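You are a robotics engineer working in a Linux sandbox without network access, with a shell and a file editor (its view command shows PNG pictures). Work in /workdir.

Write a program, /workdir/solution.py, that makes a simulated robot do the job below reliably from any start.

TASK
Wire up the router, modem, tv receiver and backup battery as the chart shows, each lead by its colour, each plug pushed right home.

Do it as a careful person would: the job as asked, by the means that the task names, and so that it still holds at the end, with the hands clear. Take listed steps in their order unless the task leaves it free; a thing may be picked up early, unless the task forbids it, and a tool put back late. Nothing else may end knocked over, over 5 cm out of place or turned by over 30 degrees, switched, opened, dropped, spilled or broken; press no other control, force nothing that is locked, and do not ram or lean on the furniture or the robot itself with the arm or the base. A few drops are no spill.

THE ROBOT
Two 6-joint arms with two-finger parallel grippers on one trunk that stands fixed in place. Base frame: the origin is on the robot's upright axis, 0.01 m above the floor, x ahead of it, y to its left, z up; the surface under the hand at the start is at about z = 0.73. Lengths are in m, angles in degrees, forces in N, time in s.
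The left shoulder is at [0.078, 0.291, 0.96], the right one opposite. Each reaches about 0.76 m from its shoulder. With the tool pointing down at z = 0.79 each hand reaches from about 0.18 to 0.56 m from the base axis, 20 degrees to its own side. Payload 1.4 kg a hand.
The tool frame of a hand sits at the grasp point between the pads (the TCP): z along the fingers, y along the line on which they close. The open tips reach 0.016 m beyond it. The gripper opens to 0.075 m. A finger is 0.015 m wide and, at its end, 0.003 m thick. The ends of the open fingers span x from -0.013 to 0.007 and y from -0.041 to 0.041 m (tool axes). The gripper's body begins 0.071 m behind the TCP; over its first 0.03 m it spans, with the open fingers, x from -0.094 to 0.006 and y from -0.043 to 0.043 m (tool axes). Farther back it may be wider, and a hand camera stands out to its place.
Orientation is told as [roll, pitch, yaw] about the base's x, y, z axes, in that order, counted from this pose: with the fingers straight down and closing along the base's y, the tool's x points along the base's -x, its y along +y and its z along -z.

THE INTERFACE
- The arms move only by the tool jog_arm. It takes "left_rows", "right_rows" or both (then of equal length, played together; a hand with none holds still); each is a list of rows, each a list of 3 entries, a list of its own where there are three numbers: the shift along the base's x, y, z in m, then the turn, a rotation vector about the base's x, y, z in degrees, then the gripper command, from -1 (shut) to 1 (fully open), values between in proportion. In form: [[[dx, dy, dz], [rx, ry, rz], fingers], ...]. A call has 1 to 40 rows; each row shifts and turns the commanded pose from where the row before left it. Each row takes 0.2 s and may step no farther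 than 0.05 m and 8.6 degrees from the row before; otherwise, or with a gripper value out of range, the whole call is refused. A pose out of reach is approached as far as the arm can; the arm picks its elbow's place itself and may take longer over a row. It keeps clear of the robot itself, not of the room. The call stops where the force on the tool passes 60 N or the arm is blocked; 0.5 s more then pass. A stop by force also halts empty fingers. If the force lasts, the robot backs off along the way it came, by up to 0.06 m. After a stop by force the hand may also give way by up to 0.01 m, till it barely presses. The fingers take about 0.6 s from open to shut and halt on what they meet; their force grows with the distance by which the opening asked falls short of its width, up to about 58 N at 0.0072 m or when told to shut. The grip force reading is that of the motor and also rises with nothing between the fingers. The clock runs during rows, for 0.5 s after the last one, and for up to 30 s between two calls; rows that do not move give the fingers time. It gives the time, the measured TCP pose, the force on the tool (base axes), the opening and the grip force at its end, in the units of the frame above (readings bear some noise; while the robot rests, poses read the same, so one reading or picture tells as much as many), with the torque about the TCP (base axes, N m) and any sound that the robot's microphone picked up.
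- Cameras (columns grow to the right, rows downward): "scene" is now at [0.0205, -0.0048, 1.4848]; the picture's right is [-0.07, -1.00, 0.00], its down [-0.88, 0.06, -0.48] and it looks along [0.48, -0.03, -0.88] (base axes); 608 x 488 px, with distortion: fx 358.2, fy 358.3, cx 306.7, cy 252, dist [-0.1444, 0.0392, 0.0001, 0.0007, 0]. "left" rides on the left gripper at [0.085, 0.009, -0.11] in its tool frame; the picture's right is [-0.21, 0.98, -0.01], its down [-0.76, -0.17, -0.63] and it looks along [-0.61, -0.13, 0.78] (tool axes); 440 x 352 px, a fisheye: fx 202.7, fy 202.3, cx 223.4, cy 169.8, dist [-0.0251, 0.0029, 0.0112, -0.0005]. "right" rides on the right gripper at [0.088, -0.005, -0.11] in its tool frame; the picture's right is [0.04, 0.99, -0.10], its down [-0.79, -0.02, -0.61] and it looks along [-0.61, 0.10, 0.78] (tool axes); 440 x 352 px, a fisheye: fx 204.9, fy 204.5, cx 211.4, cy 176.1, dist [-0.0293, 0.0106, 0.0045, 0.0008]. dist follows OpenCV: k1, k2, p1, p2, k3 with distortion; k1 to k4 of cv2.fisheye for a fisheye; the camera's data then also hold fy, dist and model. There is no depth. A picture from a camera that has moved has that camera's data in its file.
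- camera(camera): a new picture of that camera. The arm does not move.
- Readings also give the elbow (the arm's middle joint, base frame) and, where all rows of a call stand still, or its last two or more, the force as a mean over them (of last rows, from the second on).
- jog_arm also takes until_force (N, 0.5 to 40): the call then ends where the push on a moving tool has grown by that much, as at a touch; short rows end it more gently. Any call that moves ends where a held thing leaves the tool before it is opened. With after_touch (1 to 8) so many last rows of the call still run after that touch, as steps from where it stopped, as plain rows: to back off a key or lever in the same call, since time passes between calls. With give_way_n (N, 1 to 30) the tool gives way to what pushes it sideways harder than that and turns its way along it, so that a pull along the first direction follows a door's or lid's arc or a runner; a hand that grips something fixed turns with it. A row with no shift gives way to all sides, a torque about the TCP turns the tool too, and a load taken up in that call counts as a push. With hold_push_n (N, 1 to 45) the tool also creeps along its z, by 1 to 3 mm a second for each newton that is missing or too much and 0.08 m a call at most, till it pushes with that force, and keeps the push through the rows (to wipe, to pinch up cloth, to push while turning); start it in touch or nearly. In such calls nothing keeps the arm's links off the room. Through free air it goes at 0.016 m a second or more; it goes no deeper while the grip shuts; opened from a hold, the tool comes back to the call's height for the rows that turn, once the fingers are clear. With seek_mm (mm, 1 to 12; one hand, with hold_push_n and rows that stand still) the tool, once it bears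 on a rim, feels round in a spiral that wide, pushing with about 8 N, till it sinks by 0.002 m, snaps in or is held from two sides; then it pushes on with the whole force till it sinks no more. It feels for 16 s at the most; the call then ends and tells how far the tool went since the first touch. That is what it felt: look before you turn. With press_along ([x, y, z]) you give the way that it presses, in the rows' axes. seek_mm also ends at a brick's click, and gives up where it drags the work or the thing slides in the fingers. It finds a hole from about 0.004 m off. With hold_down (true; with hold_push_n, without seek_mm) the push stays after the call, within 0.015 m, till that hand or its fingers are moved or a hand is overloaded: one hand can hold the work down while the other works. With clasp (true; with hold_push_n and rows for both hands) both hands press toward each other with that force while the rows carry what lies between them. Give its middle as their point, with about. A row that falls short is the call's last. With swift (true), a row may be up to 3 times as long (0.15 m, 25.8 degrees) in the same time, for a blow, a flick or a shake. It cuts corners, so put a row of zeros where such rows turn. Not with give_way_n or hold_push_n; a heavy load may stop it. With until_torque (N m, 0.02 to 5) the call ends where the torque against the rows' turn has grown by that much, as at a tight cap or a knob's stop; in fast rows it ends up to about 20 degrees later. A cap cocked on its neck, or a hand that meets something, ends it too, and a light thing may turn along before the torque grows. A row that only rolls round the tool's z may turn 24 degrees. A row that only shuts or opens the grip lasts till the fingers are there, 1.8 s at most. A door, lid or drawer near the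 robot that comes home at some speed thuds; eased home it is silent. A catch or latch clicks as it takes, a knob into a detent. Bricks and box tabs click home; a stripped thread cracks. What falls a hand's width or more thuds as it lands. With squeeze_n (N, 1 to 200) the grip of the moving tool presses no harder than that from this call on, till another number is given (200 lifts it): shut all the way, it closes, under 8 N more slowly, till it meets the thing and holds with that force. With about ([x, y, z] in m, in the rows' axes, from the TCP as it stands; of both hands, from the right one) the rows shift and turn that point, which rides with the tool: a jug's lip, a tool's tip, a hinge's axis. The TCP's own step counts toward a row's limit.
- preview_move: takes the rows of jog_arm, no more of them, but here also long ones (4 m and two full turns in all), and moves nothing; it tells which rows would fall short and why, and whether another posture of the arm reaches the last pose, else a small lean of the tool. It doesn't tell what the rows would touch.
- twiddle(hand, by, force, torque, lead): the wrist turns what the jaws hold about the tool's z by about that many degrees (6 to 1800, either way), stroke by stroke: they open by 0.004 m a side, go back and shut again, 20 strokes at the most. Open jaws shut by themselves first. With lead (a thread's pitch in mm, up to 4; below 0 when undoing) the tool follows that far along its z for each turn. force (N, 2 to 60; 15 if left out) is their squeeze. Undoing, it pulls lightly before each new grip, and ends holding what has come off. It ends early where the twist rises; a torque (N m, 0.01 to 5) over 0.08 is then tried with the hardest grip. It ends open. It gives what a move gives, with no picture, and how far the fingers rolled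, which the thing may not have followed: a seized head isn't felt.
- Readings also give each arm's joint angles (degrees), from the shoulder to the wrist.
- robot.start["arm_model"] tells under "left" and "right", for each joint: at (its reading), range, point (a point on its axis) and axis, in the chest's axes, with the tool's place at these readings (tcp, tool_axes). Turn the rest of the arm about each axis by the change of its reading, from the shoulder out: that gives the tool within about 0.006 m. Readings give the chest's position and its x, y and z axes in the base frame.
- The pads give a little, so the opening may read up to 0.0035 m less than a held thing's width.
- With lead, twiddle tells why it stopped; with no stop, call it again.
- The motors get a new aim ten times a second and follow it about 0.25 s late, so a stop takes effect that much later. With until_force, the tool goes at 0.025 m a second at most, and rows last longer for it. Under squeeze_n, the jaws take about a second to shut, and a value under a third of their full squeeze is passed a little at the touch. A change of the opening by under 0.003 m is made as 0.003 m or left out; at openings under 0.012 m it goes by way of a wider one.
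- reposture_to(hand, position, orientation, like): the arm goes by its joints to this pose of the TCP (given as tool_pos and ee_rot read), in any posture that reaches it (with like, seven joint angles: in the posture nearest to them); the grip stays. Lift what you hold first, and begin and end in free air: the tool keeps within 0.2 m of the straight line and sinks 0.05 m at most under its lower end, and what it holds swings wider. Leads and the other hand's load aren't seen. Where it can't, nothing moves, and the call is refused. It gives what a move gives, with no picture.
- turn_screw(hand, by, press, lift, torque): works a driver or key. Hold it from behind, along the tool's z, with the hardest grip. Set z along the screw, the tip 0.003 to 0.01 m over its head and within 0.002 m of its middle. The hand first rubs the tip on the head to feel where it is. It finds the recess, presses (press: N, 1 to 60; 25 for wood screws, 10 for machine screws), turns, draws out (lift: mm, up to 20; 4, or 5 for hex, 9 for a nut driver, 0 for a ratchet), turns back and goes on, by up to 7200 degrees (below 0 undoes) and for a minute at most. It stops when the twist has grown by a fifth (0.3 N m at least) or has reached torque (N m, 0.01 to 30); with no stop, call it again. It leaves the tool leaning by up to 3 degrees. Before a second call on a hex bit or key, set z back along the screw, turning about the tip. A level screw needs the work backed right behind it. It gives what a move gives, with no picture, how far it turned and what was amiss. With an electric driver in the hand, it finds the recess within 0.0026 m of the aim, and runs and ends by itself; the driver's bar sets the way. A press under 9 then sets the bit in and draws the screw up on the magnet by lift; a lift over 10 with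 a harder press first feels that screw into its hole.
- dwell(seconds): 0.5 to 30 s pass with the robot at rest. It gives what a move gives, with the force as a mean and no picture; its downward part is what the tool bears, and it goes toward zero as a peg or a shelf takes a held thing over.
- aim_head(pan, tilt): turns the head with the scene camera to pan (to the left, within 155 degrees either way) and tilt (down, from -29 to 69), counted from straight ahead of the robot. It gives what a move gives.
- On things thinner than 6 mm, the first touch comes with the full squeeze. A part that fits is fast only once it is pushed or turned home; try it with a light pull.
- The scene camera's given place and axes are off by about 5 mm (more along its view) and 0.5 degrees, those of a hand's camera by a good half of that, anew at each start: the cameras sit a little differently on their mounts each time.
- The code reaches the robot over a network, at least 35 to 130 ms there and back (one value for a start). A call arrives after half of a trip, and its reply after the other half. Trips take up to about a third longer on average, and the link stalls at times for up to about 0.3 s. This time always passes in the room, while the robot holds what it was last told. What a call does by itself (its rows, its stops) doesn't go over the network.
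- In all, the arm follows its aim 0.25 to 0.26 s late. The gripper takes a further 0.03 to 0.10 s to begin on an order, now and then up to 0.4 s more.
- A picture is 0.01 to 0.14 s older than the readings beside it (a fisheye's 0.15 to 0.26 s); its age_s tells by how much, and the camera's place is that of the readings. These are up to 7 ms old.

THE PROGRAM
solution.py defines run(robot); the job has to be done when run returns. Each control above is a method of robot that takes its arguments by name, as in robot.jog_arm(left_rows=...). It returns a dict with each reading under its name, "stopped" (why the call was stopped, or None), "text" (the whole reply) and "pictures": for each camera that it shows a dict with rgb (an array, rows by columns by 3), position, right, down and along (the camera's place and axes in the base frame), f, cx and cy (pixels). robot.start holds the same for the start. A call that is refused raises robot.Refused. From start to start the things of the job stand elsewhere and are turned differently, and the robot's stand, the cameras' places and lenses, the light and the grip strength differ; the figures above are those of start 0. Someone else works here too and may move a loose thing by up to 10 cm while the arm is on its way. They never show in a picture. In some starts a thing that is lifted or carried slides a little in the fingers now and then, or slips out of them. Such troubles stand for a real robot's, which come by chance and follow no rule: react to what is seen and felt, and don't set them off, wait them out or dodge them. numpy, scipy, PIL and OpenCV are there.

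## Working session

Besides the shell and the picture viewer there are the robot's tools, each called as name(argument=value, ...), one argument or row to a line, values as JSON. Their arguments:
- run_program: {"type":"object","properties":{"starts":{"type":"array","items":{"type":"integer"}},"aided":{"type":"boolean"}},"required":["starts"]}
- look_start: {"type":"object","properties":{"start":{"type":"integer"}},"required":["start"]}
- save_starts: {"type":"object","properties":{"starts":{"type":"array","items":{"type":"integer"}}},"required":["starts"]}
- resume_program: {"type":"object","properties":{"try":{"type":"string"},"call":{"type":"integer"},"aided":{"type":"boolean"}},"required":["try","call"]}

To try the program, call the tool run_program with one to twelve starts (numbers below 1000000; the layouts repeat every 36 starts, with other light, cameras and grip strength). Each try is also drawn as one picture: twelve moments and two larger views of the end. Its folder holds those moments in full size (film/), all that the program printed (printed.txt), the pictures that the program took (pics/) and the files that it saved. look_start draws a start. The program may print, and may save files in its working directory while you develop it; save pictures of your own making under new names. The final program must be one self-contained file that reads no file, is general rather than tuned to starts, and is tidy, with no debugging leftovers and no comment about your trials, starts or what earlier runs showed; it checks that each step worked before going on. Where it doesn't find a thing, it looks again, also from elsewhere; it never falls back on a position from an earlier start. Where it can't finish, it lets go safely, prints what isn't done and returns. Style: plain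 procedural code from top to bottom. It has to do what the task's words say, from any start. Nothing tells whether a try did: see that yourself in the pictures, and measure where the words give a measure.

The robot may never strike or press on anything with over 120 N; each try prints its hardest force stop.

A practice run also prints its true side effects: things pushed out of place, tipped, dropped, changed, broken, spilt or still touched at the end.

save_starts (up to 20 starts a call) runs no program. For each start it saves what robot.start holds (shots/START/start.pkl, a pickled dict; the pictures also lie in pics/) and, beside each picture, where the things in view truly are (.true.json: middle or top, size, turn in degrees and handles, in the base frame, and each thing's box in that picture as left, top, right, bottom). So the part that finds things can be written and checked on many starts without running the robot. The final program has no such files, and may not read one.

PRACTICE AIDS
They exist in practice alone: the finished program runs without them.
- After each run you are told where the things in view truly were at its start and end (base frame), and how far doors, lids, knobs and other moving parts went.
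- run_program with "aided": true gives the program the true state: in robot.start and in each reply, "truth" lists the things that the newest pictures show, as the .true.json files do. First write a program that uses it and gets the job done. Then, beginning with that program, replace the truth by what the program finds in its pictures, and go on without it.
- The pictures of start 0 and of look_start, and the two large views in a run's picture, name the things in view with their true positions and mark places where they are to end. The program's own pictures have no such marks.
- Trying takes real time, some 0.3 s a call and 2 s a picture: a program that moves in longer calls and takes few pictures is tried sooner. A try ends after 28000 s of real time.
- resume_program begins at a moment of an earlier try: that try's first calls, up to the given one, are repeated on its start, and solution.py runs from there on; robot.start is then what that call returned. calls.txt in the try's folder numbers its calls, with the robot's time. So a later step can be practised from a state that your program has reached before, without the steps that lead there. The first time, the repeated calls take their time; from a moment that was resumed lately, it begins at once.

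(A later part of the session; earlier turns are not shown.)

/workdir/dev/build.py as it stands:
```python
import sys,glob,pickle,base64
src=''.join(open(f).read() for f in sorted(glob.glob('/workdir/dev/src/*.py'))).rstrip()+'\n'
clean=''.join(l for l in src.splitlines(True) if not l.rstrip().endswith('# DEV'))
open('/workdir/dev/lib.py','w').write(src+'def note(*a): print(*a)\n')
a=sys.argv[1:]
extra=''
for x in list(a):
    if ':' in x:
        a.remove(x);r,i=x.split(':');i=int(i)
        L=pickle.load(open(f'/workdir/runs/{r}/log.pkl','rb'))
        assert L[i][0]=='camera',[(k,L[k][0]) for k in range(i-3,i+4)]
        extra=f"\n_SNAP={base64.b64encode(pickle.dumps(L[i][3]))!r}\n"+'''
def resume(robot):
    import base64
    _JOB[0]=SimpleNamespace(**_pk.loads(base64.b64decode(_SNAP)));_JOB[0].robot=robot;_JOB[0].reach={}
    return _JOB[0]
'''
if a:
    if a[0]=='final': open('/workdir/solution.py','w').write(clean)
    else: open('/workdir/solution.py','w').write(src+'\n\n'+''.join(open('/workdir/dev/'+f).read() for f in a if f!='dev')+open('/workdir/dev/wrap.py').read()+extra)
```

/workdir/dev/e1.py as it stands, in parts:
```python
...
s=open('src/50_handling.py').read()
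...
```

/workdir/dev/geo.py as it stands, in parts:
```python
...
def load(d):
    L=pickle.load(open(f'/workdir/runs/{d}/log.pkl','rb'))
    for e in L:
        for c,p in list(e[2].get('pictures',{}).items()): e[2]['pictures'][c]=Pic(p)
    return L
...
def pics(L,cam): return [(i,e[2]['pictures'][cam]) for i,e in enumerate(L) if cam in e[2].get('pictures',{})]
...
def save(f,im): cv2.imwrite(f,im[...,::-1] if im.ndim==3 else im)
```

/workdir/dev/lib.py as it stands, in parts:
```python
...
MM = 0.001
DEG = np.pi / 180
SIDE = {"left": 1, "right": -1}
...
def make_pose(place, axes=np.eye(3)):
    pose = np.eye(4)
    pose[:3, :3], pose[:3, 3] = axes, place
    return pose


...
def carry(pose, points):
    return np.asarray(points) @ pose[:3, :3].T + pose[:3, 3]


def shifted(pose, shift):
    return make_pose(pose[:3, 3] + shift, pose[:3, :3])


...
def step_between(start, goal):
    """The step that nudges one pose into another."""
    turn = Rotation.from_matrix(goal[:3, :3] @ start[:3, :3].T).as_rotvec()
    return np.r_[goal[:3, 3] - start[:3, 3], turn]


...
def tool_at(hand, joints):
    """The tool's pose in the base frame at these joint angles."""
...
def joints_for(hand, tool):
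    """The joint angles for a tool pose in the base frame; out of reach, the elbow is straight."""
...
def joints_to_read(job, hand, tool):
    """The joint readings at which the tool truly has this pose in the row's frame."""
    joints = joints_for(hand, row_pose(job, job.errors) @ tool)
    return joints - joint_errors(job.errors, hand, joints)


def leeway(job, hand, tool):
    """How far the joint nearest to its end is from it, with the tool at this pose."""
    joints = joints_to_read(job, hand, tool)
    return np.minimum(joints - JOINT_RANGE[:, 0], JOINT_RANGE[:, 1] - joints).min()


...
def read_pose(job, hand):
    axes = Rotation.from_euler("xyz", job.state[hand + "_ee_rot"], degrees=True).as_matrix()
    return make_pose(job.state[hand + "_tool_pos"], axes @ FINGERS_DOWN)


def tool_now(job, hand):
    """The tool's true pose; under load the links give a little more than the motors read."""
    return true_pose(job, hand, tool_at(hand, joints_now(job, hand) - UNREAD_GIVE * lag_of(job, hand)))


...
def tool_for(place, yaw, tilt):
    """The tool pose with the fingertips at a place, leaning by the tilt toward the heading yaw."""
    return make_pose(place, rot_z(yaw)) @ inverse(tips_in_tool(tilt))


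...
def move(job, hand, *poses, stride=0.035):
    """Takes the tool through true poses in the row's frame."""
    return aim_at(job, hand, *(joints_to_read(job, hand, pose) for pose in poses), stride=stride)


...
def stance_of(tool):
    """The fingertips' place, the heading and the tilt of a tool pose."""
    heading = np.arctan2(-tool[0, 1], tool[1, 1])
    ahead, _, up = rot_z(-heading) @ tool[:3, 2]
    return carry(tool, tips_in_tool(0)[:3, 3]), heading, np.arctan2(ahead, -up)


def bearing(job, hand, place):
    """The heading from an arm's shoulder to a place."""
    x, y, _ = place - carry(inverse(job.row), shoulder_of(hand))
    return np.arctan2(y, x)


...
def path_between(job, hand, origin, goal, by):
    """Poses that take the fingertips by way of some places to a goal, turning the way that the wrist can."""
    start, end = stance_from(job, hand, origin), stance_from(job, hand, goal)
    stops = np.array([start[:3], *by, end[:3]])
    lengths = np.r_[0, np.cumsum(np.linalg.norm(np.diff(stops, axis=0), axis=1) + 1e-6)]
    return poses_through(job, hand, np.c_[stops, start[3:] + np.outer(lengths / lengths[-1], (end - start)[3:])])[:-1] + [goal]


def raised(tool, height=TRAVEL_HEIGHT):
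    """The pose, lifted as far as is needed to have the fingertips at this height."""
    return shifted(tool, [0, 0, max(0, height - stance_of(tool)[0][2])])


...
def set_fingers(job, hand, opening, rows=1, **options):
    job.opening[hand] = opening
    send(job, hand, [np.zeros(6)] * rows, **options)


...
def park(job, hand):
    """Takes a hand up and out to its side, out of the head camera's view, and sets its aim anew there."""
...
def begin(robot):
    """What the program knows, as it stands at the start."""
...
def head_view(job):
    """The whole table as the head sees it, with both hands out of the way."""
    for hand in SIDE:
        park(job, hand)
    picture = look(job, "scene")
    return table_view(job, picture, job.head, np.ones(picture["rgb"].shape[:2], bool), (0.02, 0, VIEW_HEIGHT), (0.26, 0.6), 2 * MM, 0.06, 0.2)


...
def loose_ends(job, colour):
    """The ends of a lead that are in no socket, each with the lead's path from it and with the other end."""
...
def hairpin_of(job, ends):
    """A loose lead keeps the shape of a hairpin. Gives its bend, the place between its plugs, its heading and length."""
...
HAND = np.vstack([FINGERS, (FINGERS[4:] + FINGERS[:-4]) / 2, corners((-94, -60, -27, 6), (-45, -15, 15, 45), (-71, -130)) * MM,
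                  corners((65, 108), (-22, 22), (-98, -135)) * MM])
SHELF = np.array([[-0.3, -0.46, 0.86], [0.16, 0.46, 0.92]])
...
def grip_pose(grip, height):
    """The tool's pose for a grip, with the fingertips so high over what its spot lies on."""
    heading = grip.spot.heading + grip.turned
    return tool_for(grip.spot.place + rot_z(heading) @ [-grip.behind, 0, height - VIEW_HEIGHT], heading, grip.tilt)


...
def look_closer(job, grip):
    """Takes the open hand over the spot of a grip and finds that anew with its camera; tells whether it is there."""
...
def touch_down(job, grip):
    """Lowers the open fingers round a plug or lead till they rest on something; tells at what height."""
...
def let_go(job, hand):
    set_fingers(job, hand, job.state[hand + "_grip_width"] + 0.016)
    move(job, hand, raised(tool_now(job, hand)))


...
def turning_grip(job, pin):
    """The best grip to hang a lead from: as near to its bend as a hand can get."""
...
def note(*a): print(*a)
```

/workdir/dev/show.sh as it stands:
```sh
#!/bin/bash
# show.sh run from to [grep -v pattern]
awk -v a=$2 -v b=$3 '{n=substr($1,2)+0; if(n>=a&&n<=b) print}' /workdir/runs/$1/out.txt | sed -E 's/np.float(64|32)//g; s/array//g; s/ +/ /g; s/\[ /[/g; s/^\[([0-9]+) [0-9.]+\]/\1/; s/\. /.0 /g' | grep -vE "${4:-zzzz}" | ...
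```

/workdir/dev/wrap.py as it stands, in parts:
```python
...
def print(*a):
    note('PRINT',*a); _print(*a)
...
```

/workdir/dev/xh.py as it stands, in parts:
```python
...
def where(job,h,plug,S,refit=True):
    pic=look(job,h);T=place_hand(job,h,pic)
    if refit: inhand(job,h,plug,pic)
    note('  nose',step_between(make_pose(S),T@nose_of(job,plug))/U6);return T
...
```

View /tmp/m.png

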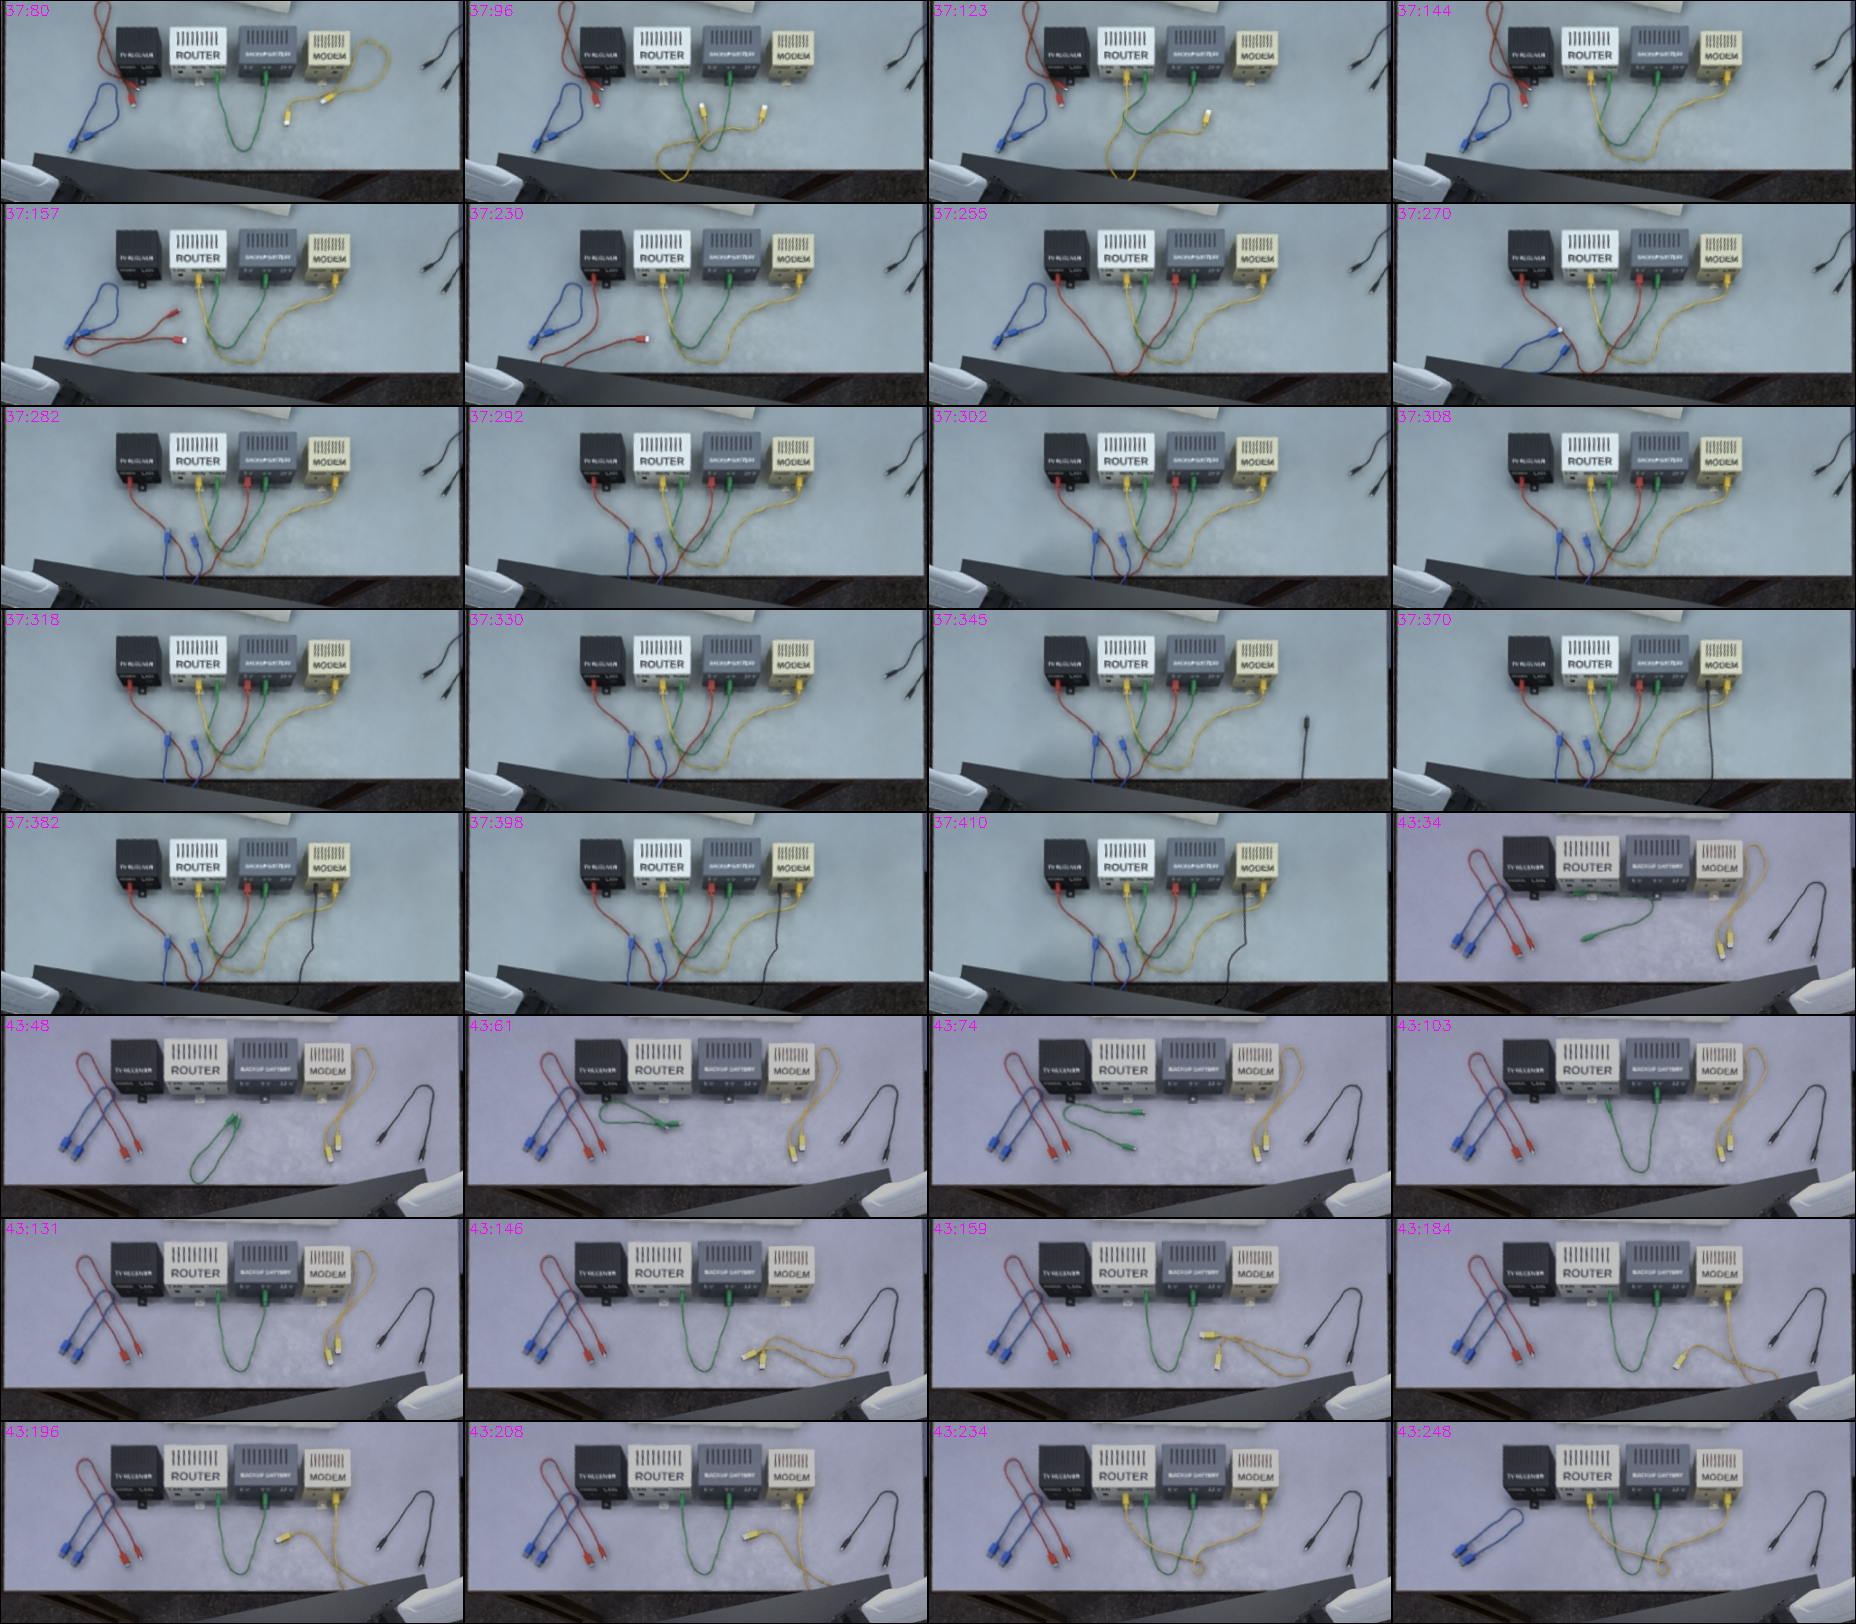

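```bash
cd /workdir/dev; export OMP_NUM_THREADS=1; rm /tmp/m.png; python3 - <<'EOF'
from geo import *
L=load('026_start43')
a=[cv2.resize(p['rgb'][60:412,0:330],(280,300)) for i,p in pics(L,'scene')[-6:]]
b=[cv2.resize(p['rgb'][0:240,110:335],(280,300)) for i,p in pics(L,'right')[-6:]]
save('/tmp/m.png',np.vstack([np.hstack(a),np.hstack(b)]))
EOF
```

```text
(no output)
```

View /tmp/m.png

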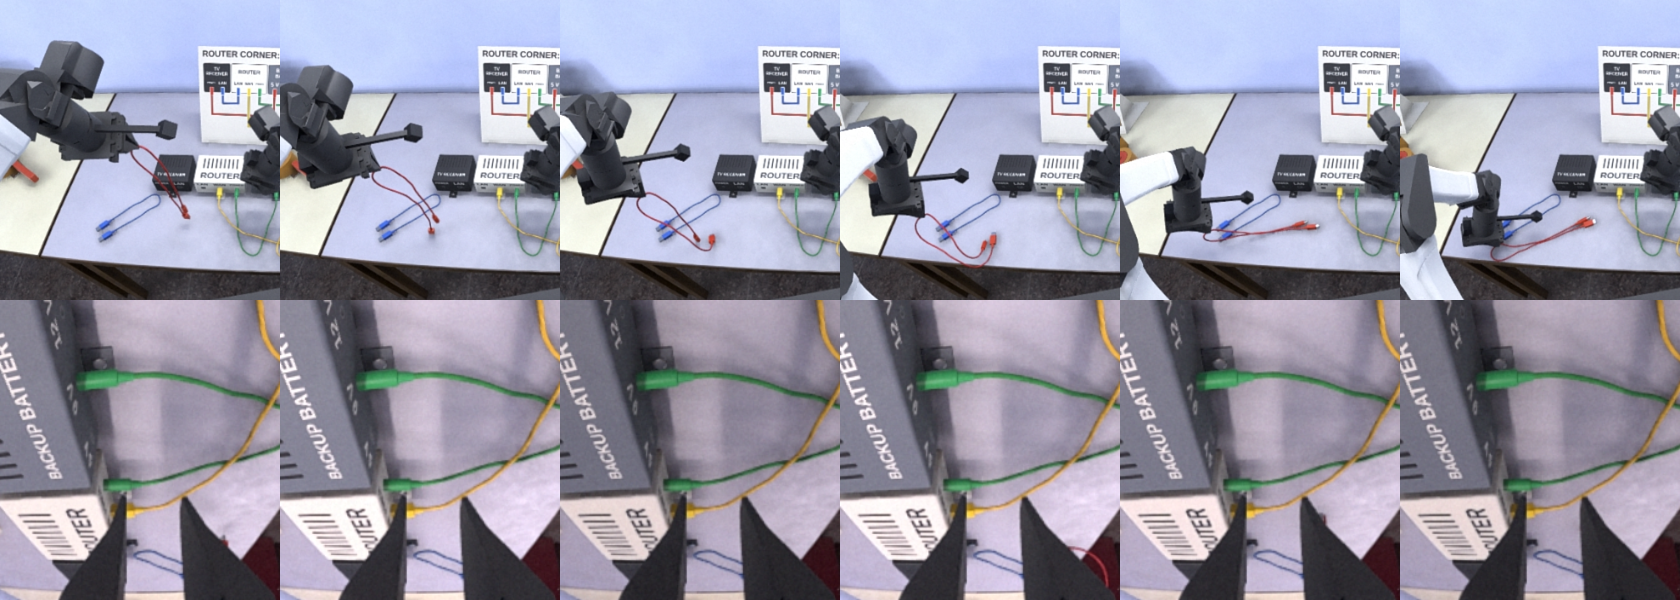

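```bash
cd /workdir/dev; export OMP_NUM_THREADS=1; cat > x9.py <<'EOF'
def run(robot):
    job=begin(robot);job.row=make_pose([0.45,0,0.73]);rng=np.random.default_rng(0);out=[]
    for h in SIDE: park(job,h)
    while len(out)<500:
        h=list(SIDE)[len(out)%2]
        place=np.array([rng.uniform(0.17,0.36),rng.uniform(-0.25,0.6)*SIDE[h],0.735])-job.row[:3,3]
        T=tool_for(place,bearing(job,h,place)+rng.uniform(-125,125)*DEG,rng.choice([-18,0,15,33,33,42])*DEG)
        if leeway(job,h,T)<3*DEG or leeway(job,h,raised(T))<1*DEG: continue
        far=shifted(raised(T,0.12),[0.1,0,0])
        if leeway(job,h,far)<1*DEG: far=raised(T,0.12)
        aims=[job.aim[h]]+[tool_at(h,joints_to_read(job,h,p)) for p in (path_between(job,h,tool_now(job,h),far,())[::-1][::4][::-1]+[raised(T),T])]
        steps=[step_between(a,b) for a,b in zip(aims,aims[1:])]
        try: r=robot.preview_move(**{h+'_rows':[[s[:3].tolist(),(s[3:]/DEG).tolist(),-0.3] for s in steps]})
        except robot.Refused as e: note(e);continue
        out.append((h,job.row@T,len(steps),r['text']))
    import pickle;pickle.dump(out,open('prev.pkl','wb'))
EOF
python3 build.py dev x9.py
```

```text
(no output)
```

run_program(
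  starts=[0],
  aided=true,
)

```text
start 0: the program ran to its end; ended at 74 s after 504 calls; force stops 0; side effects: none; picture: runs/027_start0/film.png
truly, at the start (base frame, m): blue lead middle [0.55, 0.386, 0.733]; blue network plug middle [0.45, 0.409, 0.736], turned 61.0 degrees; blue network plug middle [0.451, 0.438, 0.736], turned 70.0 degrees; red lead middle [0.471, 0.291, 0.732]; red round plug middle [0.323, 0.261, 0.736], turned 41.0 degrees; red flat plug middle [0.329, 0.346, 0.735], turned 81.0 degrees; green lead middle [0.313, 0.064, 0.733]; green round plug middle [0.321, 0.185, 0.736], turned -17.0 degrees; green round plug middle [0.402, 0.135, 0.736], turned -33.0 degrees; black lead middle [0.572, -0.394, 0.733]; black round plug middle [0.515, -0.462, 0.736], turned 103.0 degrees; black round plug middle [0.465, -0.444, 0.736], turned 119.0 degrees; yellow lead middle [0.501, -0.453, 0.735]; yellow network plug middle [0.349, -0.493, 0.736], turned 90.0 degrees; yellow network plug middle [0.345, -0.401, 0.736], turned 46.0 degrees
truly, at the end (base frame, m): blue lead middle [0.55, 0.386, 0.733]; blue network plug middle [0.45, 0.409, 0.736], turned 61.0 degrees; blue network plug middle [0.451, 0.438, 0.736], turned 70.0 degrees; red lead middle [0.471, 0.291, 0.732]; red round plug middle [0.323, 0.261, 0.736], turned 41.0 degrees; red flat plug middle [0.329, 0.346, 0.735], turned 81.0 degrees; green lead middle [0.313, 0.064, 0.733]; green round plug middle [0.321, 0.185, 0.736], turned -17.0 degrees; green round plug middle [0.402, 0.135, 0.736], turned -33.0 degrees; black lead middle [0.572, -0.394, 0.733]; black round plug middle [0.515, -0.462, 0.736], turned 103.0 degrees; black round plug middle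 [0.465, -0.444, 0.736], turned 119.0 degrees; yellow lead middle [0.501, -0.453, 0.735]; yellow network plug middle [0.349, -0.493, 0.736], turned 90.0 degrees; yellow network plug middle [0.345, -0.401, 0.736], turned 46.0 degrees
```

```bash
cd /workdir/dev; export OMP_NUM_THREADS=1; cat > p1.py <<'EOF'
from lib import *
import pickle,re,collections
D=pickle.load(open('/workdir/runs/027_start0/prev.pkl','rb'))
print(collections.Counter(re.sub(r'[-0-9.]+','#',t)[:110] for *_,t in D).most_common(6))
print([t for *_,t in D if 'body' in t][3][:500])
EOF
python3 p1.py
```

```text
[('every row is in reach', 347), ("right hand would fall short: row #, # (row #: the arm would meet the robot's body; short by # m and # degrees;", 42), ("left hand would fall short: row #, # (row #: the arm would meet the robot's body; short by # m and # degrees; ", 36), ("left hand would fall short: row # (row #: the arm would meet the robot's body; short by # m and # degrees; no ", 32), ("right hand would fall short: row # (row #: the arm would meet the robot's body; short by # m and # degrees; no", 29), ("right hand would fall short: row # (row #: the arm would meet the robot's body; short by # m and # degrees; an", 4)]
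right hand would fall short: row 4, 5 (row 4: the arm would meet the robot's body; short by 0.03 m and 0.0 degrees; no clear posture reaches the last pose from here)
```

```bash
cd /workdir/dev; export OMP_NUM_THREADS=1; cat > p1.py <<'EOF'
from lib import *
import pickle,re,collections
D=pickle.load(open('/workdir/runs/027_start0/prev.pkl','rb'))
S=[]
for h,T,n,t in D:
    m=re.search(r'short: row ([0-9, ]+) \(row (\d+): ([^;]*)',t)
    rows=[int(x) for x in m[1].split(',')] if m else []
    if m and 'body' not in m[3]: print(t[:100]);continue
    if rows and rows[0]<n-1: continue
    S.append((h,shifted(T,[0,0,.08]),n-1 in rows,1))
    if n-1 not in rows: S.append((h,T,n in rows,0))
y=np.array([s[2] for s in S]);up=np.array([s[3] for s in S]);print(len(y),y.sum(),(y&(up==0)).sum())
def gap(P,b): return np.linalg.norm(P-np.clip(P,*b),axis=-1).min()
g=np.array([gap(carry(T,HAND),SHELF) for _,T,_,_ in S])/MM
for u in(0,1): print('hit',np.sort(g[y&(up==u)])[-25:].round(),'\nok',np.sort(g[~y&(up==u)])[:25].round())
from scipy.optimize import minimize
Ts=np.array([s[1] for s in S])
def f(x):
    d=[]
    for c in x.reshape(-1,3):
        P=Ts[:,:3,:3]@np.array([c[0],0,c[1]])*MM+Ts[:,:3,3]
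        d.append(np.linalg.norm(P-np.clip(P,*SHELF),axis=-1)/MM-c[2])
    return np.min(d,0)
x0=np.array([88,-115,40,0,-166,40.])
r=minimize(lambda x:np.logaddexp(0,f(x)*np.where(y,1,-1)/1.5).sum()+1e-3*((x-x0)**2).sum(),x0,method='Powell');print(r.x.round(),r.fun)
g=f(r.x);print('hit',np.sort(g[y])[-15:].round(),'\nok',np.sort(g[~y])[:15].round())
for i in np.argsort(-g*y)[:6]: print(S[i][0],stance_of(S[i][1]),(joints_for(S[i][0],S[i][1])/DEG).round())
EOF
python3 p1.py
```

```text
right hand would fall short: row 5, 7 (row 5: joint 4 at its end (1 is at the shoulder); short by 0.
left hand would fall short: row 5 (row 5: joint 4 at its end (1 is at the shoulder); short by 0.007 
left hand would fall short: row 5 (row 5: joint 4 at its end (1 is at the shoulder); short by 0.012 
904 144 66
hit [ 6.  7. 10. 11. 13. 15. 16. 17. 17. 17. 17. 17. 19. 30. 30. 30. 30. 30.
 33. 33. 36. 36. 37. 38. 41.] 
ok [0. 0. 0. 0. 0. 0. 0. 0. 0. 0. 0. 0. 0. 0. 0. 0. 0. 0. 0. 0. 0. 0. 1. 2.
 2.]
hit [ 0.  0.  0.  0.  0.  0.  0.  0.  0.  0.  0.  0.  0.  0.  0.  0.  0.  0.
  0.  0.  0.  0.  1.  9. 17.] 
ok [0. 0. 0. 0. 0. 0. 0. 0. 0. 0. 0. 0. 0. 0. 0. 0. 0. 0. 0. 0. 0. 0. 0. 0.
 0.]
[ -54. -106.   55.   65. -184.   14.] 350.5395449949491
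hit [ 8. 10. 11. 11. 13. 14. 14. 15. 17. 17. 18. 19. 28. 30. 45.] 
ok [-17. -15. -12. -11. -11. -11. -11. -10.  -9.  -9.  -8.  -8.  -8.  -6.
  -5.]
right (array([ 0.18170372, -0.21346544,  0.815     ]), np.float64(-0.5939668614599591), np.float64(-0.3141592653589793)) [  8.   6.  52. -45.  12. -40.]
right (array([ 0.18850909, -0.33486429,  0.815     ]), np.float64(-0.4361676629041444), np.float64(0.0)) [-18.  -9.  59. -50.  -0.  -7.]
right (array([0.22048453, 0.2447497 , 0.735     ]), np.float64(2.2493166343254622), np.float64(0.7330382858376184)) [ 66.  66. -31. -58.  37.  55.]
right (array([0.17990305, 0.06070235, 0.735     ]), np.float64(-0.568240554337957), np.float64(-0.3141592653589793)) [ 56.  43.  19. -61.  18. -88.]
left (array([ 0.22747496, -0.02240814,  0.735     ]), np.float64(-1.930768884966227), np.float64(0.5759586531581288)) [-55.  30.  37. -88. -27. -51.]
right (array([ 0.17637551, -0.19867968,  0.735     ]), np.float64(-0.38142106402079945), np.float64(-0.3141592653589793)) [ 16.  27.  53. -66.  11. -37.]
```

```bash
cd /workdir/dev; export OMP_NUM_THREADS=1; cat >> p1.py <<'EOF'
print('----')
ims=[]
for c in ([86,0,-110],[-44,0,-100],[-44,0,-166]):
    P=Ts[:,:3,:3]@np.array(c)*MM+Ts[:,:3,3]
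    im=np.full((330,900,3),255,np.uint8)
    for p,h in zip(P,y):
        col=(0,0,255) if h else (0,160,0)
        cv2.circle(im,(int((p[0]-.0)*1000),int((1.03-p[2])*1000)),2,col,-1) if p[0]<.3 else 0
        cv2.circle(im,(int(310+abs(p[1])*800),int(330-p[0]*1000)),2,col,-1)
    cv2.rectangle(im,(0,110),(160,170),(0,0,0));cv2.rectangle(im,(310,170),(310+368,330),(0,0,0))
    ims.append(im)
cv2.imwrite('/tmp/m.png',np.vstack(ims))
EOF
python3 p1.py | tail -1
```

```text
----
```

View /tmp/m.png

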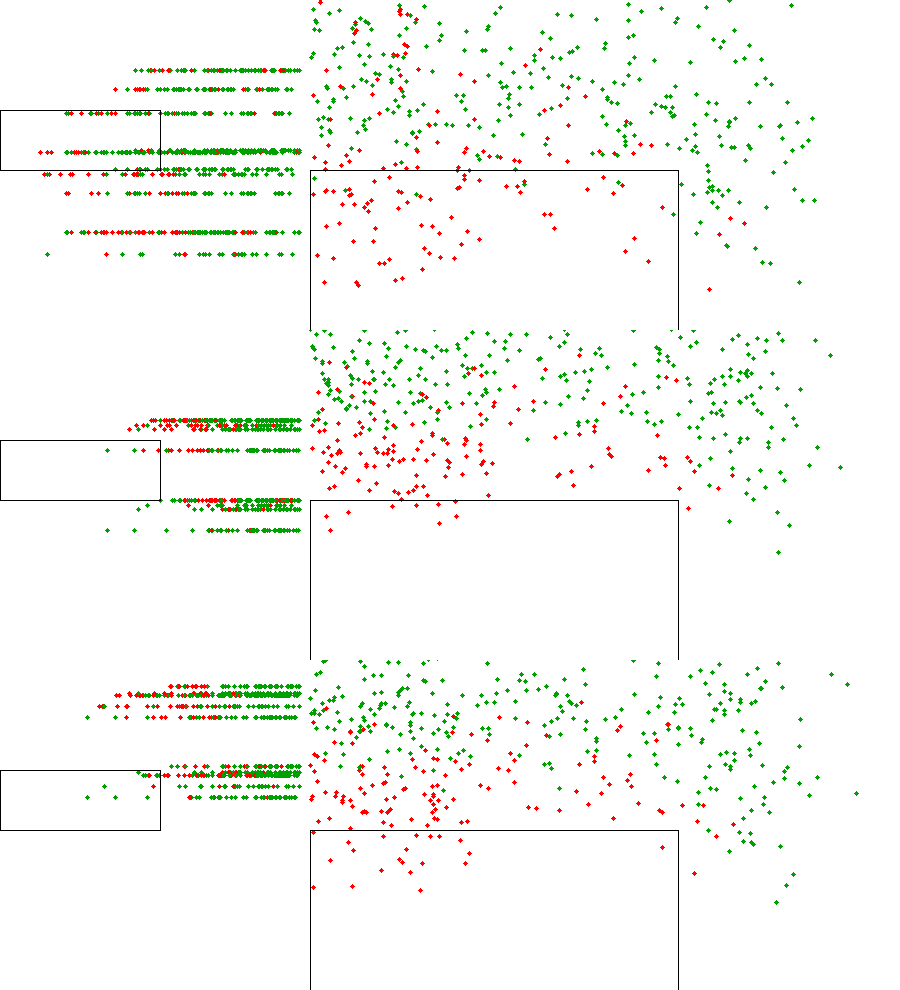

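```bash
cd /workdir/dev; export OMP_NUM_THREADS=1; cat > p2.py <<'EOF'
from lib import *
import pickle,re
D=pickle.load(open('/workdir/runs/027_start0/prev.pkl','rb'))
S=[]
for h,T,n,t in D:
    m=re.search(r'short: row ([0-9, ]+) \(row (\d+): ([^;]*)',t)
    rows=[int(x) for x in m[1].split(',')] if m else []
    if m and 'body' not in m[3] or rows and rows[0]<n-1: continue
    S.append((h,T,bool(rows)))
y=np.array([s[2] for s in S]);Ts=np.array([s[1] for s in S])
from scipy.optimize import minimize
def f(x):
    d=[];W=np.array([[-.3,-x[-1]*MM,0],[.1,x[-1]*MM,2]])
    for c in x[:-1].reshape(-1,3):
        P=Ts[:,:3,:3]@np.array([c[0],0,c[1]])*MM+Ts[:,:3,3]
        d.append(np.linalg.norm(P-np.clip(P,*W),axis=-1)/MM-c[2])
    return np.min(d,0)
x0=np.array([88,-115,80,-44,-100,120.,400])
r=minimize(lambda x:np.logaddexp(0,f(x)*np.where(y,1,-1)/1.5).sum()+1e-3*((x-x0)**2).sum(),x0,method='Powell');print(r.x.round(),r.fun)
g=f(r.x);print('hit',np.sort(g[y])[-15:].round(),'\nok',np.sort(g[~y])[:15].round())
def gap(P,b): return np.linalg.norm(P-np.clip(P,*b),axis=-1).min()
for Y in(.43,.45,.47):
  g=np.array([gap(carry(T,HAND),np.array([[-.3,-Y,0],[.12,Y,2]])) for T in Ts])/MM-40;print('hit',np.sort(g[y])[-25:].round(),'\nok',np.sort(g[~y])[:60:2].round())
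EOF
python3 p2.py
```

```text
[  73. -163.   71.  -39.  -69.  134.  389.] 106.55794669005486
hit [-2. -1.  1.  1.  1.  1.  1.  2.  4.  4.  5.  7.  7. 14. 16.] 
ok [-19. -16. -13.  -8.  -7.  -7.  -6.  -1.  -0.  -0.   0.   1.   1.   1.
   2.]
hit [-13. -13. -12. -11. -11. -11. -10. -10.  -9.  -9.  -7.  -6.  -6.  -4.
  -3.  -3.  -2.  -1.   2.   3.   3.   4.   7.  13.  15.] 
ok [-40. -40. -39. -34. -25. -19. -18. -16. -15. -13. -13. -10.  -8.  -6.
  -3.  -1.  -0.   1.   1.   2.   2.   2.   3.   4.   5.   5.   6.   6.
   7.   7.]
hit [-15. -15. -13. -13. -12. -12. -11. -11. -10. -10.  -9.  -9.  -9.  -7.
  -6.  -6.  -4.  -3.  -1.   2.   3.   4.   7.  13.  15.] 
ok [-40. -40. -40. -39. -37. -33. -26. -23. -22. -17. -16. -15. -14. -13.
 -13. -11.  -9.  -6.  -5.  -4.  -4.  -2.  -1.  -0.   1.   2.   2.   2.
   3.   4.]
hit [-15. -15. -15. -15. -13. -13. -12. -11. -11. -10. -10.  -9.  -9.  -7.
  -6.  -6.  -4.  -3.  -1.   2.   3.   4.   7.  13.  15.] 
ok [-40. -40. -40. -40. -40. -37. -36. -34. -33. -26. -24. -23. -22. -21.
 -18. -16. -14. -13. -12. -11. -10.  -8.  -6.  -4.  -2.  -1.   0.   1.
   1.   2.]
```

```bash
cd /workdir/dev; export OMP_NUM_THREADS=1; (./show.sh 025_start42 106 120; ./show.sh 025_start42 176 256; ./show.sh 025_start42 380 430;./show.sh 025_start36 87 108; ./show.sh 025_start36 165 178; ./show.sh 025_start37 318 339) | sed -E 's/ T\[.*//' | cut -c1-90; python3 hv.py 025_start42 178 191 205 217 233 382 025_start36 89 167
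```

```text
106 TURN red [-74.0 250.] 176 L 254 ('left', -3, 33, 107)
108 see lead [88.2 217.1] 135 score 0.0 crowd 0.0
111 TURN red [-74.0 250.] 177 L 255 ('left', -3, 15, 135)
113 see lead [56.4 218.4] 179 score 0.79 crowd 0.0
115 down: floor -0.2 miss [1.91 -0.32 -0.01] F[1.0 0.0 -3.5] w17.7
116 shut: width 2.4 ahead 2.1 z 54.3 F[1.0 -0.0 -3.5] w1.4
117 out at [-105.26 144.64] 68 cost 1.7
176 TURN yellow [-49.0 -344.] -172 L 281 ('right', -3, 42, 72)
178 see lead [170.3 -350.2] -166 score 0.96 crowd 0.05
182 down: floor -4.6 miss [-7.0 2.33 0.06] F[2.7 0.3 -3.3] w18.0
183 shut: width 1.0 ahead 9.1 z -4.1 F[2.0 0.1 -3.0 ] w0.0
189 TURN yellow [-53.0 -346.] -171 L 283 ('right', -3, 42, 88)
191 see lead [146.7 -345.2] -179 score 0.9 crowd 0.01
194 down: floor -3.9 miss [-8.41 0.61 0.02] F[3.8 0.0 -4.6] w19.0
196 down: floor -1.9 miss [3.07 1.28 0.06] F[1.8 -0.0 -2.8] w19.0
197 shut: width 2.0 ahead 1.4 z -2.6 F[1.8 0.1 -2.8] w1.0
203 TURN yellow [-55.0 -346.] -171 L 282 ('right', -3, 33, 115)
205 see lead [113.5 -339.4] -179 score 0.94 crowd 0.01
208 down: floor -4.0 miss [-4.23 -0.33 0.04] F[2.2 0.1 -4.1] w17.0
209 shut: width 1.0 ahead 7.8 z -3.7 F[2.3 0.3 -4.3] w0.0
215 TURN yellow [-59.0 -347.] -174 L 283 ('right', -3, 42, 63)
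217 see lead [164.6 -346.7] -173 score 0.98 crowd 0.0
220 down: floor -4.3 miss [-9.49 -0.13 0.03] F[2.9 0.1 -3.8] w19.0
224 down: floor -4.6 miss [-1.06 -0.29 0.01] F[3.8 0.2 -3.9] w19.0
225 shut: width 2.4 ahead 3.3 z -4.3 F[3.5 0.3 -3.5] w1.4
231 TURN yellow [-60.0 -347.] -174 L 280 ('right', -3, 33, 91)
233 see lead [128.8 -341.8] 169 score 0.92 crowd 0.0
237 down: floor -4.4 miss [-7.06 1.06 0.01] F[2.3 -0.1 -3.7] w17.3
240 down: floor -4.5 miss [-1.26 0.04 0.02] F[1.9 -0.1 -3.9] w17.3
241 shut: width 2.8 ahead 2.5 z -4.0 F[1.3 0.1 -3.7] w1.7
247 TURN yellow [-62.0 -348.] -173 L 281 ('right', -3, 33, 122)
249 see lead [95.9 -336.8] 175 score 0.97 crowd 0.0
252 down: floor -3.3 miss [-5.85 0.36 0.0 ] F[3.4 -0.1 -5.7] w17.7
253 shut: width 2.4 ahead 9.1 z -3.4 F[3.4 0.1 -5.6] w1.4
254 out at [-101.28 -149.89] -58 cost 2.3
380 TURN black [60.0 -434.] 175 L 171 ('right', -3, 42, 62)
382 see lead [172.9 -432.3] 178 score 0.91 crowd 0.0
385 down: floor -4.8 miss [-8.45 -0.17 0.07] F[3.0 -0.4 -4.4] w16.7
388 down: floor -4.6 miss [2.87 0.83 0.12] F[0.2 -0.1 -0.7] w16.7
389 shut: width 1.0 ahead 0.7 z -4.3 F[0.0 0.1 -0.7] w0.0
395 TURN black [55.0 -434.] 178 L 173 ('right', -3, 42, 67)
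397 see lead [170.1 -478.7] -172 score 0.93 crowd 0.0
401 down: floor -4.5 miss [-9.0 0.6 0.03] F[2.9 -0.3 -4.4] w19.0
404 down: floor -4.9 miss [-10.43 4.08 -0.2 ] F[6.3 -0.0 -9.5] w19.0
408 down: floor -5.8 miss [-15.73 3.48 -0.27] F[6.9 -0.1 -11.3] w19.0
409 shut: width 2.8 ahead 18.7 z -5.5 F[6.2 0.4 -10.8] w1.7
415 TURN black [50.0 -435.] 177 L 175 ('right', -3, 42, 70)
417 see lead [156.7 -430.5] 172 score 0.95 crowd 0.0
421 down: floor -4.3 miss [-9.18 -1.23 0.0 ] F[3.4 -0.2 -4.5] w17.7
425 down: floor -4.5 miss [-0.42 -0.33 0.05] F[2.4 -0.4 -3.5] w17.7
426 shut: width 1.0 ahead 3.5 z -3.7 F[2.1 -0.3 -3.4] w0.0
87 TURN red [-169.0 319.] 180 L 266 ('left', -3, 15, 15)
89 see lead [96.3 334.2] 117 score 0.88 crowd 0.27
92 down: floor -0.3 miss [-1.17 1.06 -0.0 ] F[0.4 -0.0 -2.9] w18.2
93 shut: width 3.0 ahead 5.8 z -0.2 F[0.8 0.1 -3.2] w2.1
99 TURN red [-175.0 320.] -180 L 265 ('left', -3, 15, 29)
101 see lead [73.5 347.1] 148 score 0.95 crowd 0.12
104 down: floor 0.3 miss [-3.18 -1.74 0.02] F[1.4 0.2 -4.4] w18.1
105 shut: width 2.9 ahead 4.0 z -0.1 F[0.8 0.2 -3.8] w2.0
106 out at [-106.69 172.73] -68 cost 1.7
165 TURN yellow [-111.0 -429.] -175 L 273 ('right', -3, 33, 29)
167 see lead [146.6 -432.3] -117 score 0.97 crowd 0.17
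170 down: floor -5.9 miss [-13.14 39.32 0.16] F[0.3 2.8 -15.2] w17.8
173 down: floor -6.2 miss [-12.86 39.15 0.16] F[1.3 3.4 -16.4] w17.8
176 down: floor -6.1 miss [-13.21 39.86 0.17] F[0.1 3.8 -16.3] w17.8
177 shut: width 2.4 ahead 17.9 z -7.0 F[-0.3 3.9 -15.7] w1.5
178 out at [-97.04 -175.88] 71 cost 1.9
318 TURN black [76.0 -539.] 52 L 170 ('right', -6, 33, 25)
320 see lead [90.7 -561.9] -25 score 0.96 crowd 0.02
323 down: floor -4.5 miss [4.56 0.76 0.05] F[1.7 -0.8 -3.5] w17.8
324 shut: width 1.0 ahead 6.9 z -3.6 F[2.0 -0.7 -3.5] w0.0
330 TURN black [77.0 -542.] 47 L 170 ('right', -3, 33, 20)
332 see lead [50.9 -540.7] 144 score 0.91 crowd 0.07
336 down: floor -3.1 miss [-5.34 0.72 0.01] F[3.0 -1.8 -5.4] w19.0
337 shut: width 2.8 ahead 6.1 z -1.9 F[2.6 -1.5 -5.1] w1.7
338 out at [-132.1 -245.11] 63 cost 2.0
```

View /tmp/m.png

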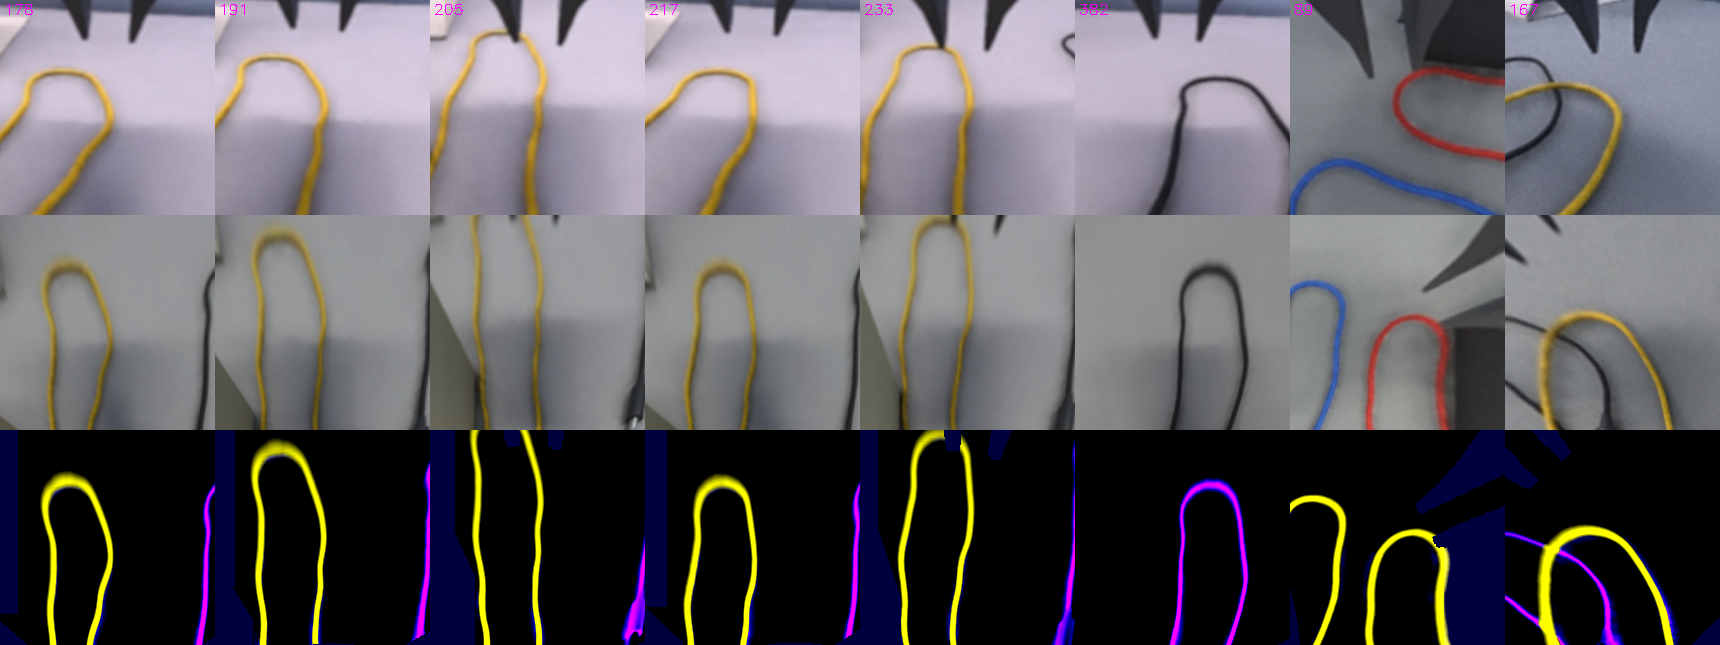

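```bash
cd /workdir/dev; export OMP_NUM_THREADS=1; cat > tk.py <<'EOF'
from lib import *
from geo import *
import sys
for r in sys.argv[1:]:
    L=load(r);o=[]
    for i,e in enumerate(L):
        if e[4].endswith('take/set_fingers/send'):
            h=[x for x in SIDE if x+'_rows' in e[1]][0];a,b=e[2],L[i+1][2]
            if a[h+'_grip_width']<.008: o.append(f"{i}:t{stance_of(read_pose(SimpleNamespace(state=a),h))[2]/DEG:.0f} {a[h+'_grip_width']/MM:.1f}>{b[h+'_grip_width']/MM:.1f} f{b[h+'_finger_force']:.0f} up{(b[h+'_tool_pos'][2]-a[h+'_tool_pos'][2])/MM:.0f}")
    print(r,' | '.join(o))
EOF
python3 tk.py 025_start{36,37,42,43}
```

```text
025_start36 93:t15 2.1>2.0 f58 up9 | 105:t15 2.0>1.8 f58 up11 | 177:t34 1.5>1.5 f58 up11 | 193:t18 2.0>2.0 f58 up11 | 256:t17 5.5>5.5 f58 up20 | 268:t17 5.6>5.6 f58 up21 | 294:t17 3.8>3.9 f58 up21 | 318:t15 2.2>2.1 f58 up17 | 399:t16 2.1>2.0 f58 up13 | 413:t15 2.2>2.2 f58 up18
025_start37 87:t19 2.1>2.1 f55 up12 | 149:t30 0.3>0.3 f55 up12 | 261:t14 2.1>2.1 f55 up17 | 324:t38 0.0>0.0 f43 up13 | 337:t38 1.7>1.7 f56 up10 | 375:t19 1.3>1.4 f55 up22 | 403:t18 0.7>0.6 f55 up22 | 421:t17 3.6>3.6 f9 up21 | 433:t18 2.0>2.0 f55 up20 | 445:t18 1.4>1.4 f55 up23
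025_start42 38:t16 2.0>2.0 f55 up14 | 116:t16 1.4>1.4 f55 up10 | 183:t44 0.0>0.0 f46 up9 | 197:t44 1.0>1.0 f55 up7 | 209:t35 0.0>0.0 f48 up6 | 225:t44 1.4>1.4 f55 up5 | 241:t36 1.7>1.7 f55 up7 | 253:t35 1.4>1.4 f55 up12 | 270:t15 2.4>2.4 f55 up14 | 320:t15 4.8>4.8 f55 up20 | 389:t44 0.0>0.0 f43 up13 | 409:t40 1.7>1.7 f55 up7 | 426:t44 0.0>0.0 f43 up14
025_start43 40:t16 2.5>2.4 f53 up16 | 138:t16 2.3>2.3 f53 up13 | 240:t36 1.6>1.6 f53 up13 | 260:t18 2.0>1.3 f53 up18 | 274:t14 5.3>5.3 f53 up21 | 330:t16 2.1>2.1 f54 up17
```

```bash
cd /workdir/dev; export OMP_NUM_THREADS=1; python3 - <<'EOF'
from geo import *
L=load('025_start42')
for i,c in ((183,'yellow'),(197,'yellow'),(209,'yellow'),(253,'yellow'),(389,'black'),(409,'black'),(426,'black')):
    print(i,[[(t['centre'],t['size'][2]) for t in L[k][2]['truth'] if t['name']==c+' lead'] for k in (i-1,i,i+1,i+3)],L[i][2]['right_finger_force'])
EOF
cat > x8.py <<'EOF'
def finish(job):
    job.state=job.robot.dwell(seconds=0.5)
    job.scene=head_view(job)
    for colour in('yellow','black'):
      grip=turning_grip(job,hairpin_of(job,loose_ends(job,colour)));h=grip.hand
      for op,sq in((0,200),(0,20),(0.001,200),(0,200),(0,20),(0.001,200),(0,30),(0,12)):
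        look_closer(job,grip);touch_down(job,grip)
        set_fingers(job,h,op,3,squeeze_n=sq);w=job.state[h+'_grip_width']
        move(job,h,shifted(tool_now(job,h),[-0.01,0,0.07]),stride=0.015)
        note(colour,op,sq,w,job.state[h+'_grip_width'],job.state[h+'_finger_force'],[t['size'][2] for t in job.state['truth'] if t['name']==colour+' lead'])
        move(job,h,grip_pose(grip,0),stride=0.015);let_go(job,h)
EOF
python3 build.py dev x8.py 025_start42:176
```

```text
Traceback (most recent call last):
  File "<stdin>", line 4, in <module>
KeyError: 'size'
```

resume_program(
  try="025_start42",
  call=176,
  aided=true,
)

```text
start 42: the program crashed; ended at 337 s after 8 calls; force stops 0; side effects: none; picture: runs/028_start42/film.png
truly, at the start (base frame, m): blue lead middle [0.454, 0.482, 0.734]; blue network plug middle [0.348, 0.512, 0.737], turned 58.0 degrees; blue network plug middle [0.375, 0.553, 0.737], turned 66.0 degrees; red lead middle [0.574, 0.387, 0.757]; red round plug middle [0.423, 0.337, 0.737], turned 125.0 degrees; red flat plug middle [0.456, 0.413, 0.736], turned 84.0 degrees; green lead middle [0.439, 0.108, 0.734]; green round plug middle [0.35, 0.173, 0.737], turned 45.0 degrees; green round plug middle [0.383, 0.205, 0.737], turned 40.0 degrees; black lead middle [0.714, -0.311, 0.734]; black round plug middle [0.62, -0.321, 0.737], turned 72.0 degrees; black round plug middle [0.605, -0.281, 0.737], turned 83.0 degrees; yellow lead middle [0.648, -0.184, 0.734]; yellow network plug middle [0.507, -0.234, 0.737], turned 123.0 degrees; yellow network plug middle [0.485, -0.2, 0.737], turned 122.0 degrees
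truly, at the end (base frame, m): blue lead middle [0.454, 0.482, 0.734]; blue network plug middle [0.348, 0.512, 0.737], turned 58.0 degrees; blue network plug middle [0.375, 0.553, 0.737], turned 66.0 degrees; red lead middle [0.382, 0.214, 0.751]; red round plug middle [0.501, 0.389, 0.759], turned -83.0 degrees; red flat plug middle [0.517, 0.092, 0.758], turned -88.0 degrees; green lead middle [0.415, 0.111, 0.749]; green round plug middle [0.514, 0.166, 0.758], turned -88.0 degrees; green round plug middle [0.52, 0.045, 0.758], turned -90.0 degrees; black lead middle [0.714, -0.311, 0.734]; black round plug middle [0.62, -0.321, 0.737], turned 72.0 degrees; black round plug middle [0.605, -0.281, 0.737], turned 83.0 degrees; yellow lead middle [0.648, -0.183, 0.734]; yellow network plug middle [0.506, -0.234, 0.737], turned 125.0 degrees; yellow network plug middle [0.485, -0.2, 0.737], turned 122.0 degrees; wiring chart middle [0.796, 0.114, 0.868], turned -76.0 degrees
Traceback (most recent call last):
  File "solution.py", line 1692, in run
    try: _run(R)
         ~~~~^^^
  File "solution.py", line 1630, in run
    if "_SNAP" in globals(): return finish(resume(robot))  # DEV
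                                    ~~~~~~^^^^^^^^^^^^^^^
  File "solution.py", line 1662, in finish
    note(colour,op,sq,w,job.state[h+'_grip_width'],job.state[h+'_finger_force'],[t['size'][2] for t in job.state['truth'] if t['name']==colour+' lead'])
                                                                                 ~^^^^^^^^
KeyError: 'size'
```

```bash
cd /workdir/dev; sed -i "s/t\['size'\]\[2\]/t['centre']/" x8.py; python3 build.py dev x8.py 025_start42:176
```

```text
(no output)
```

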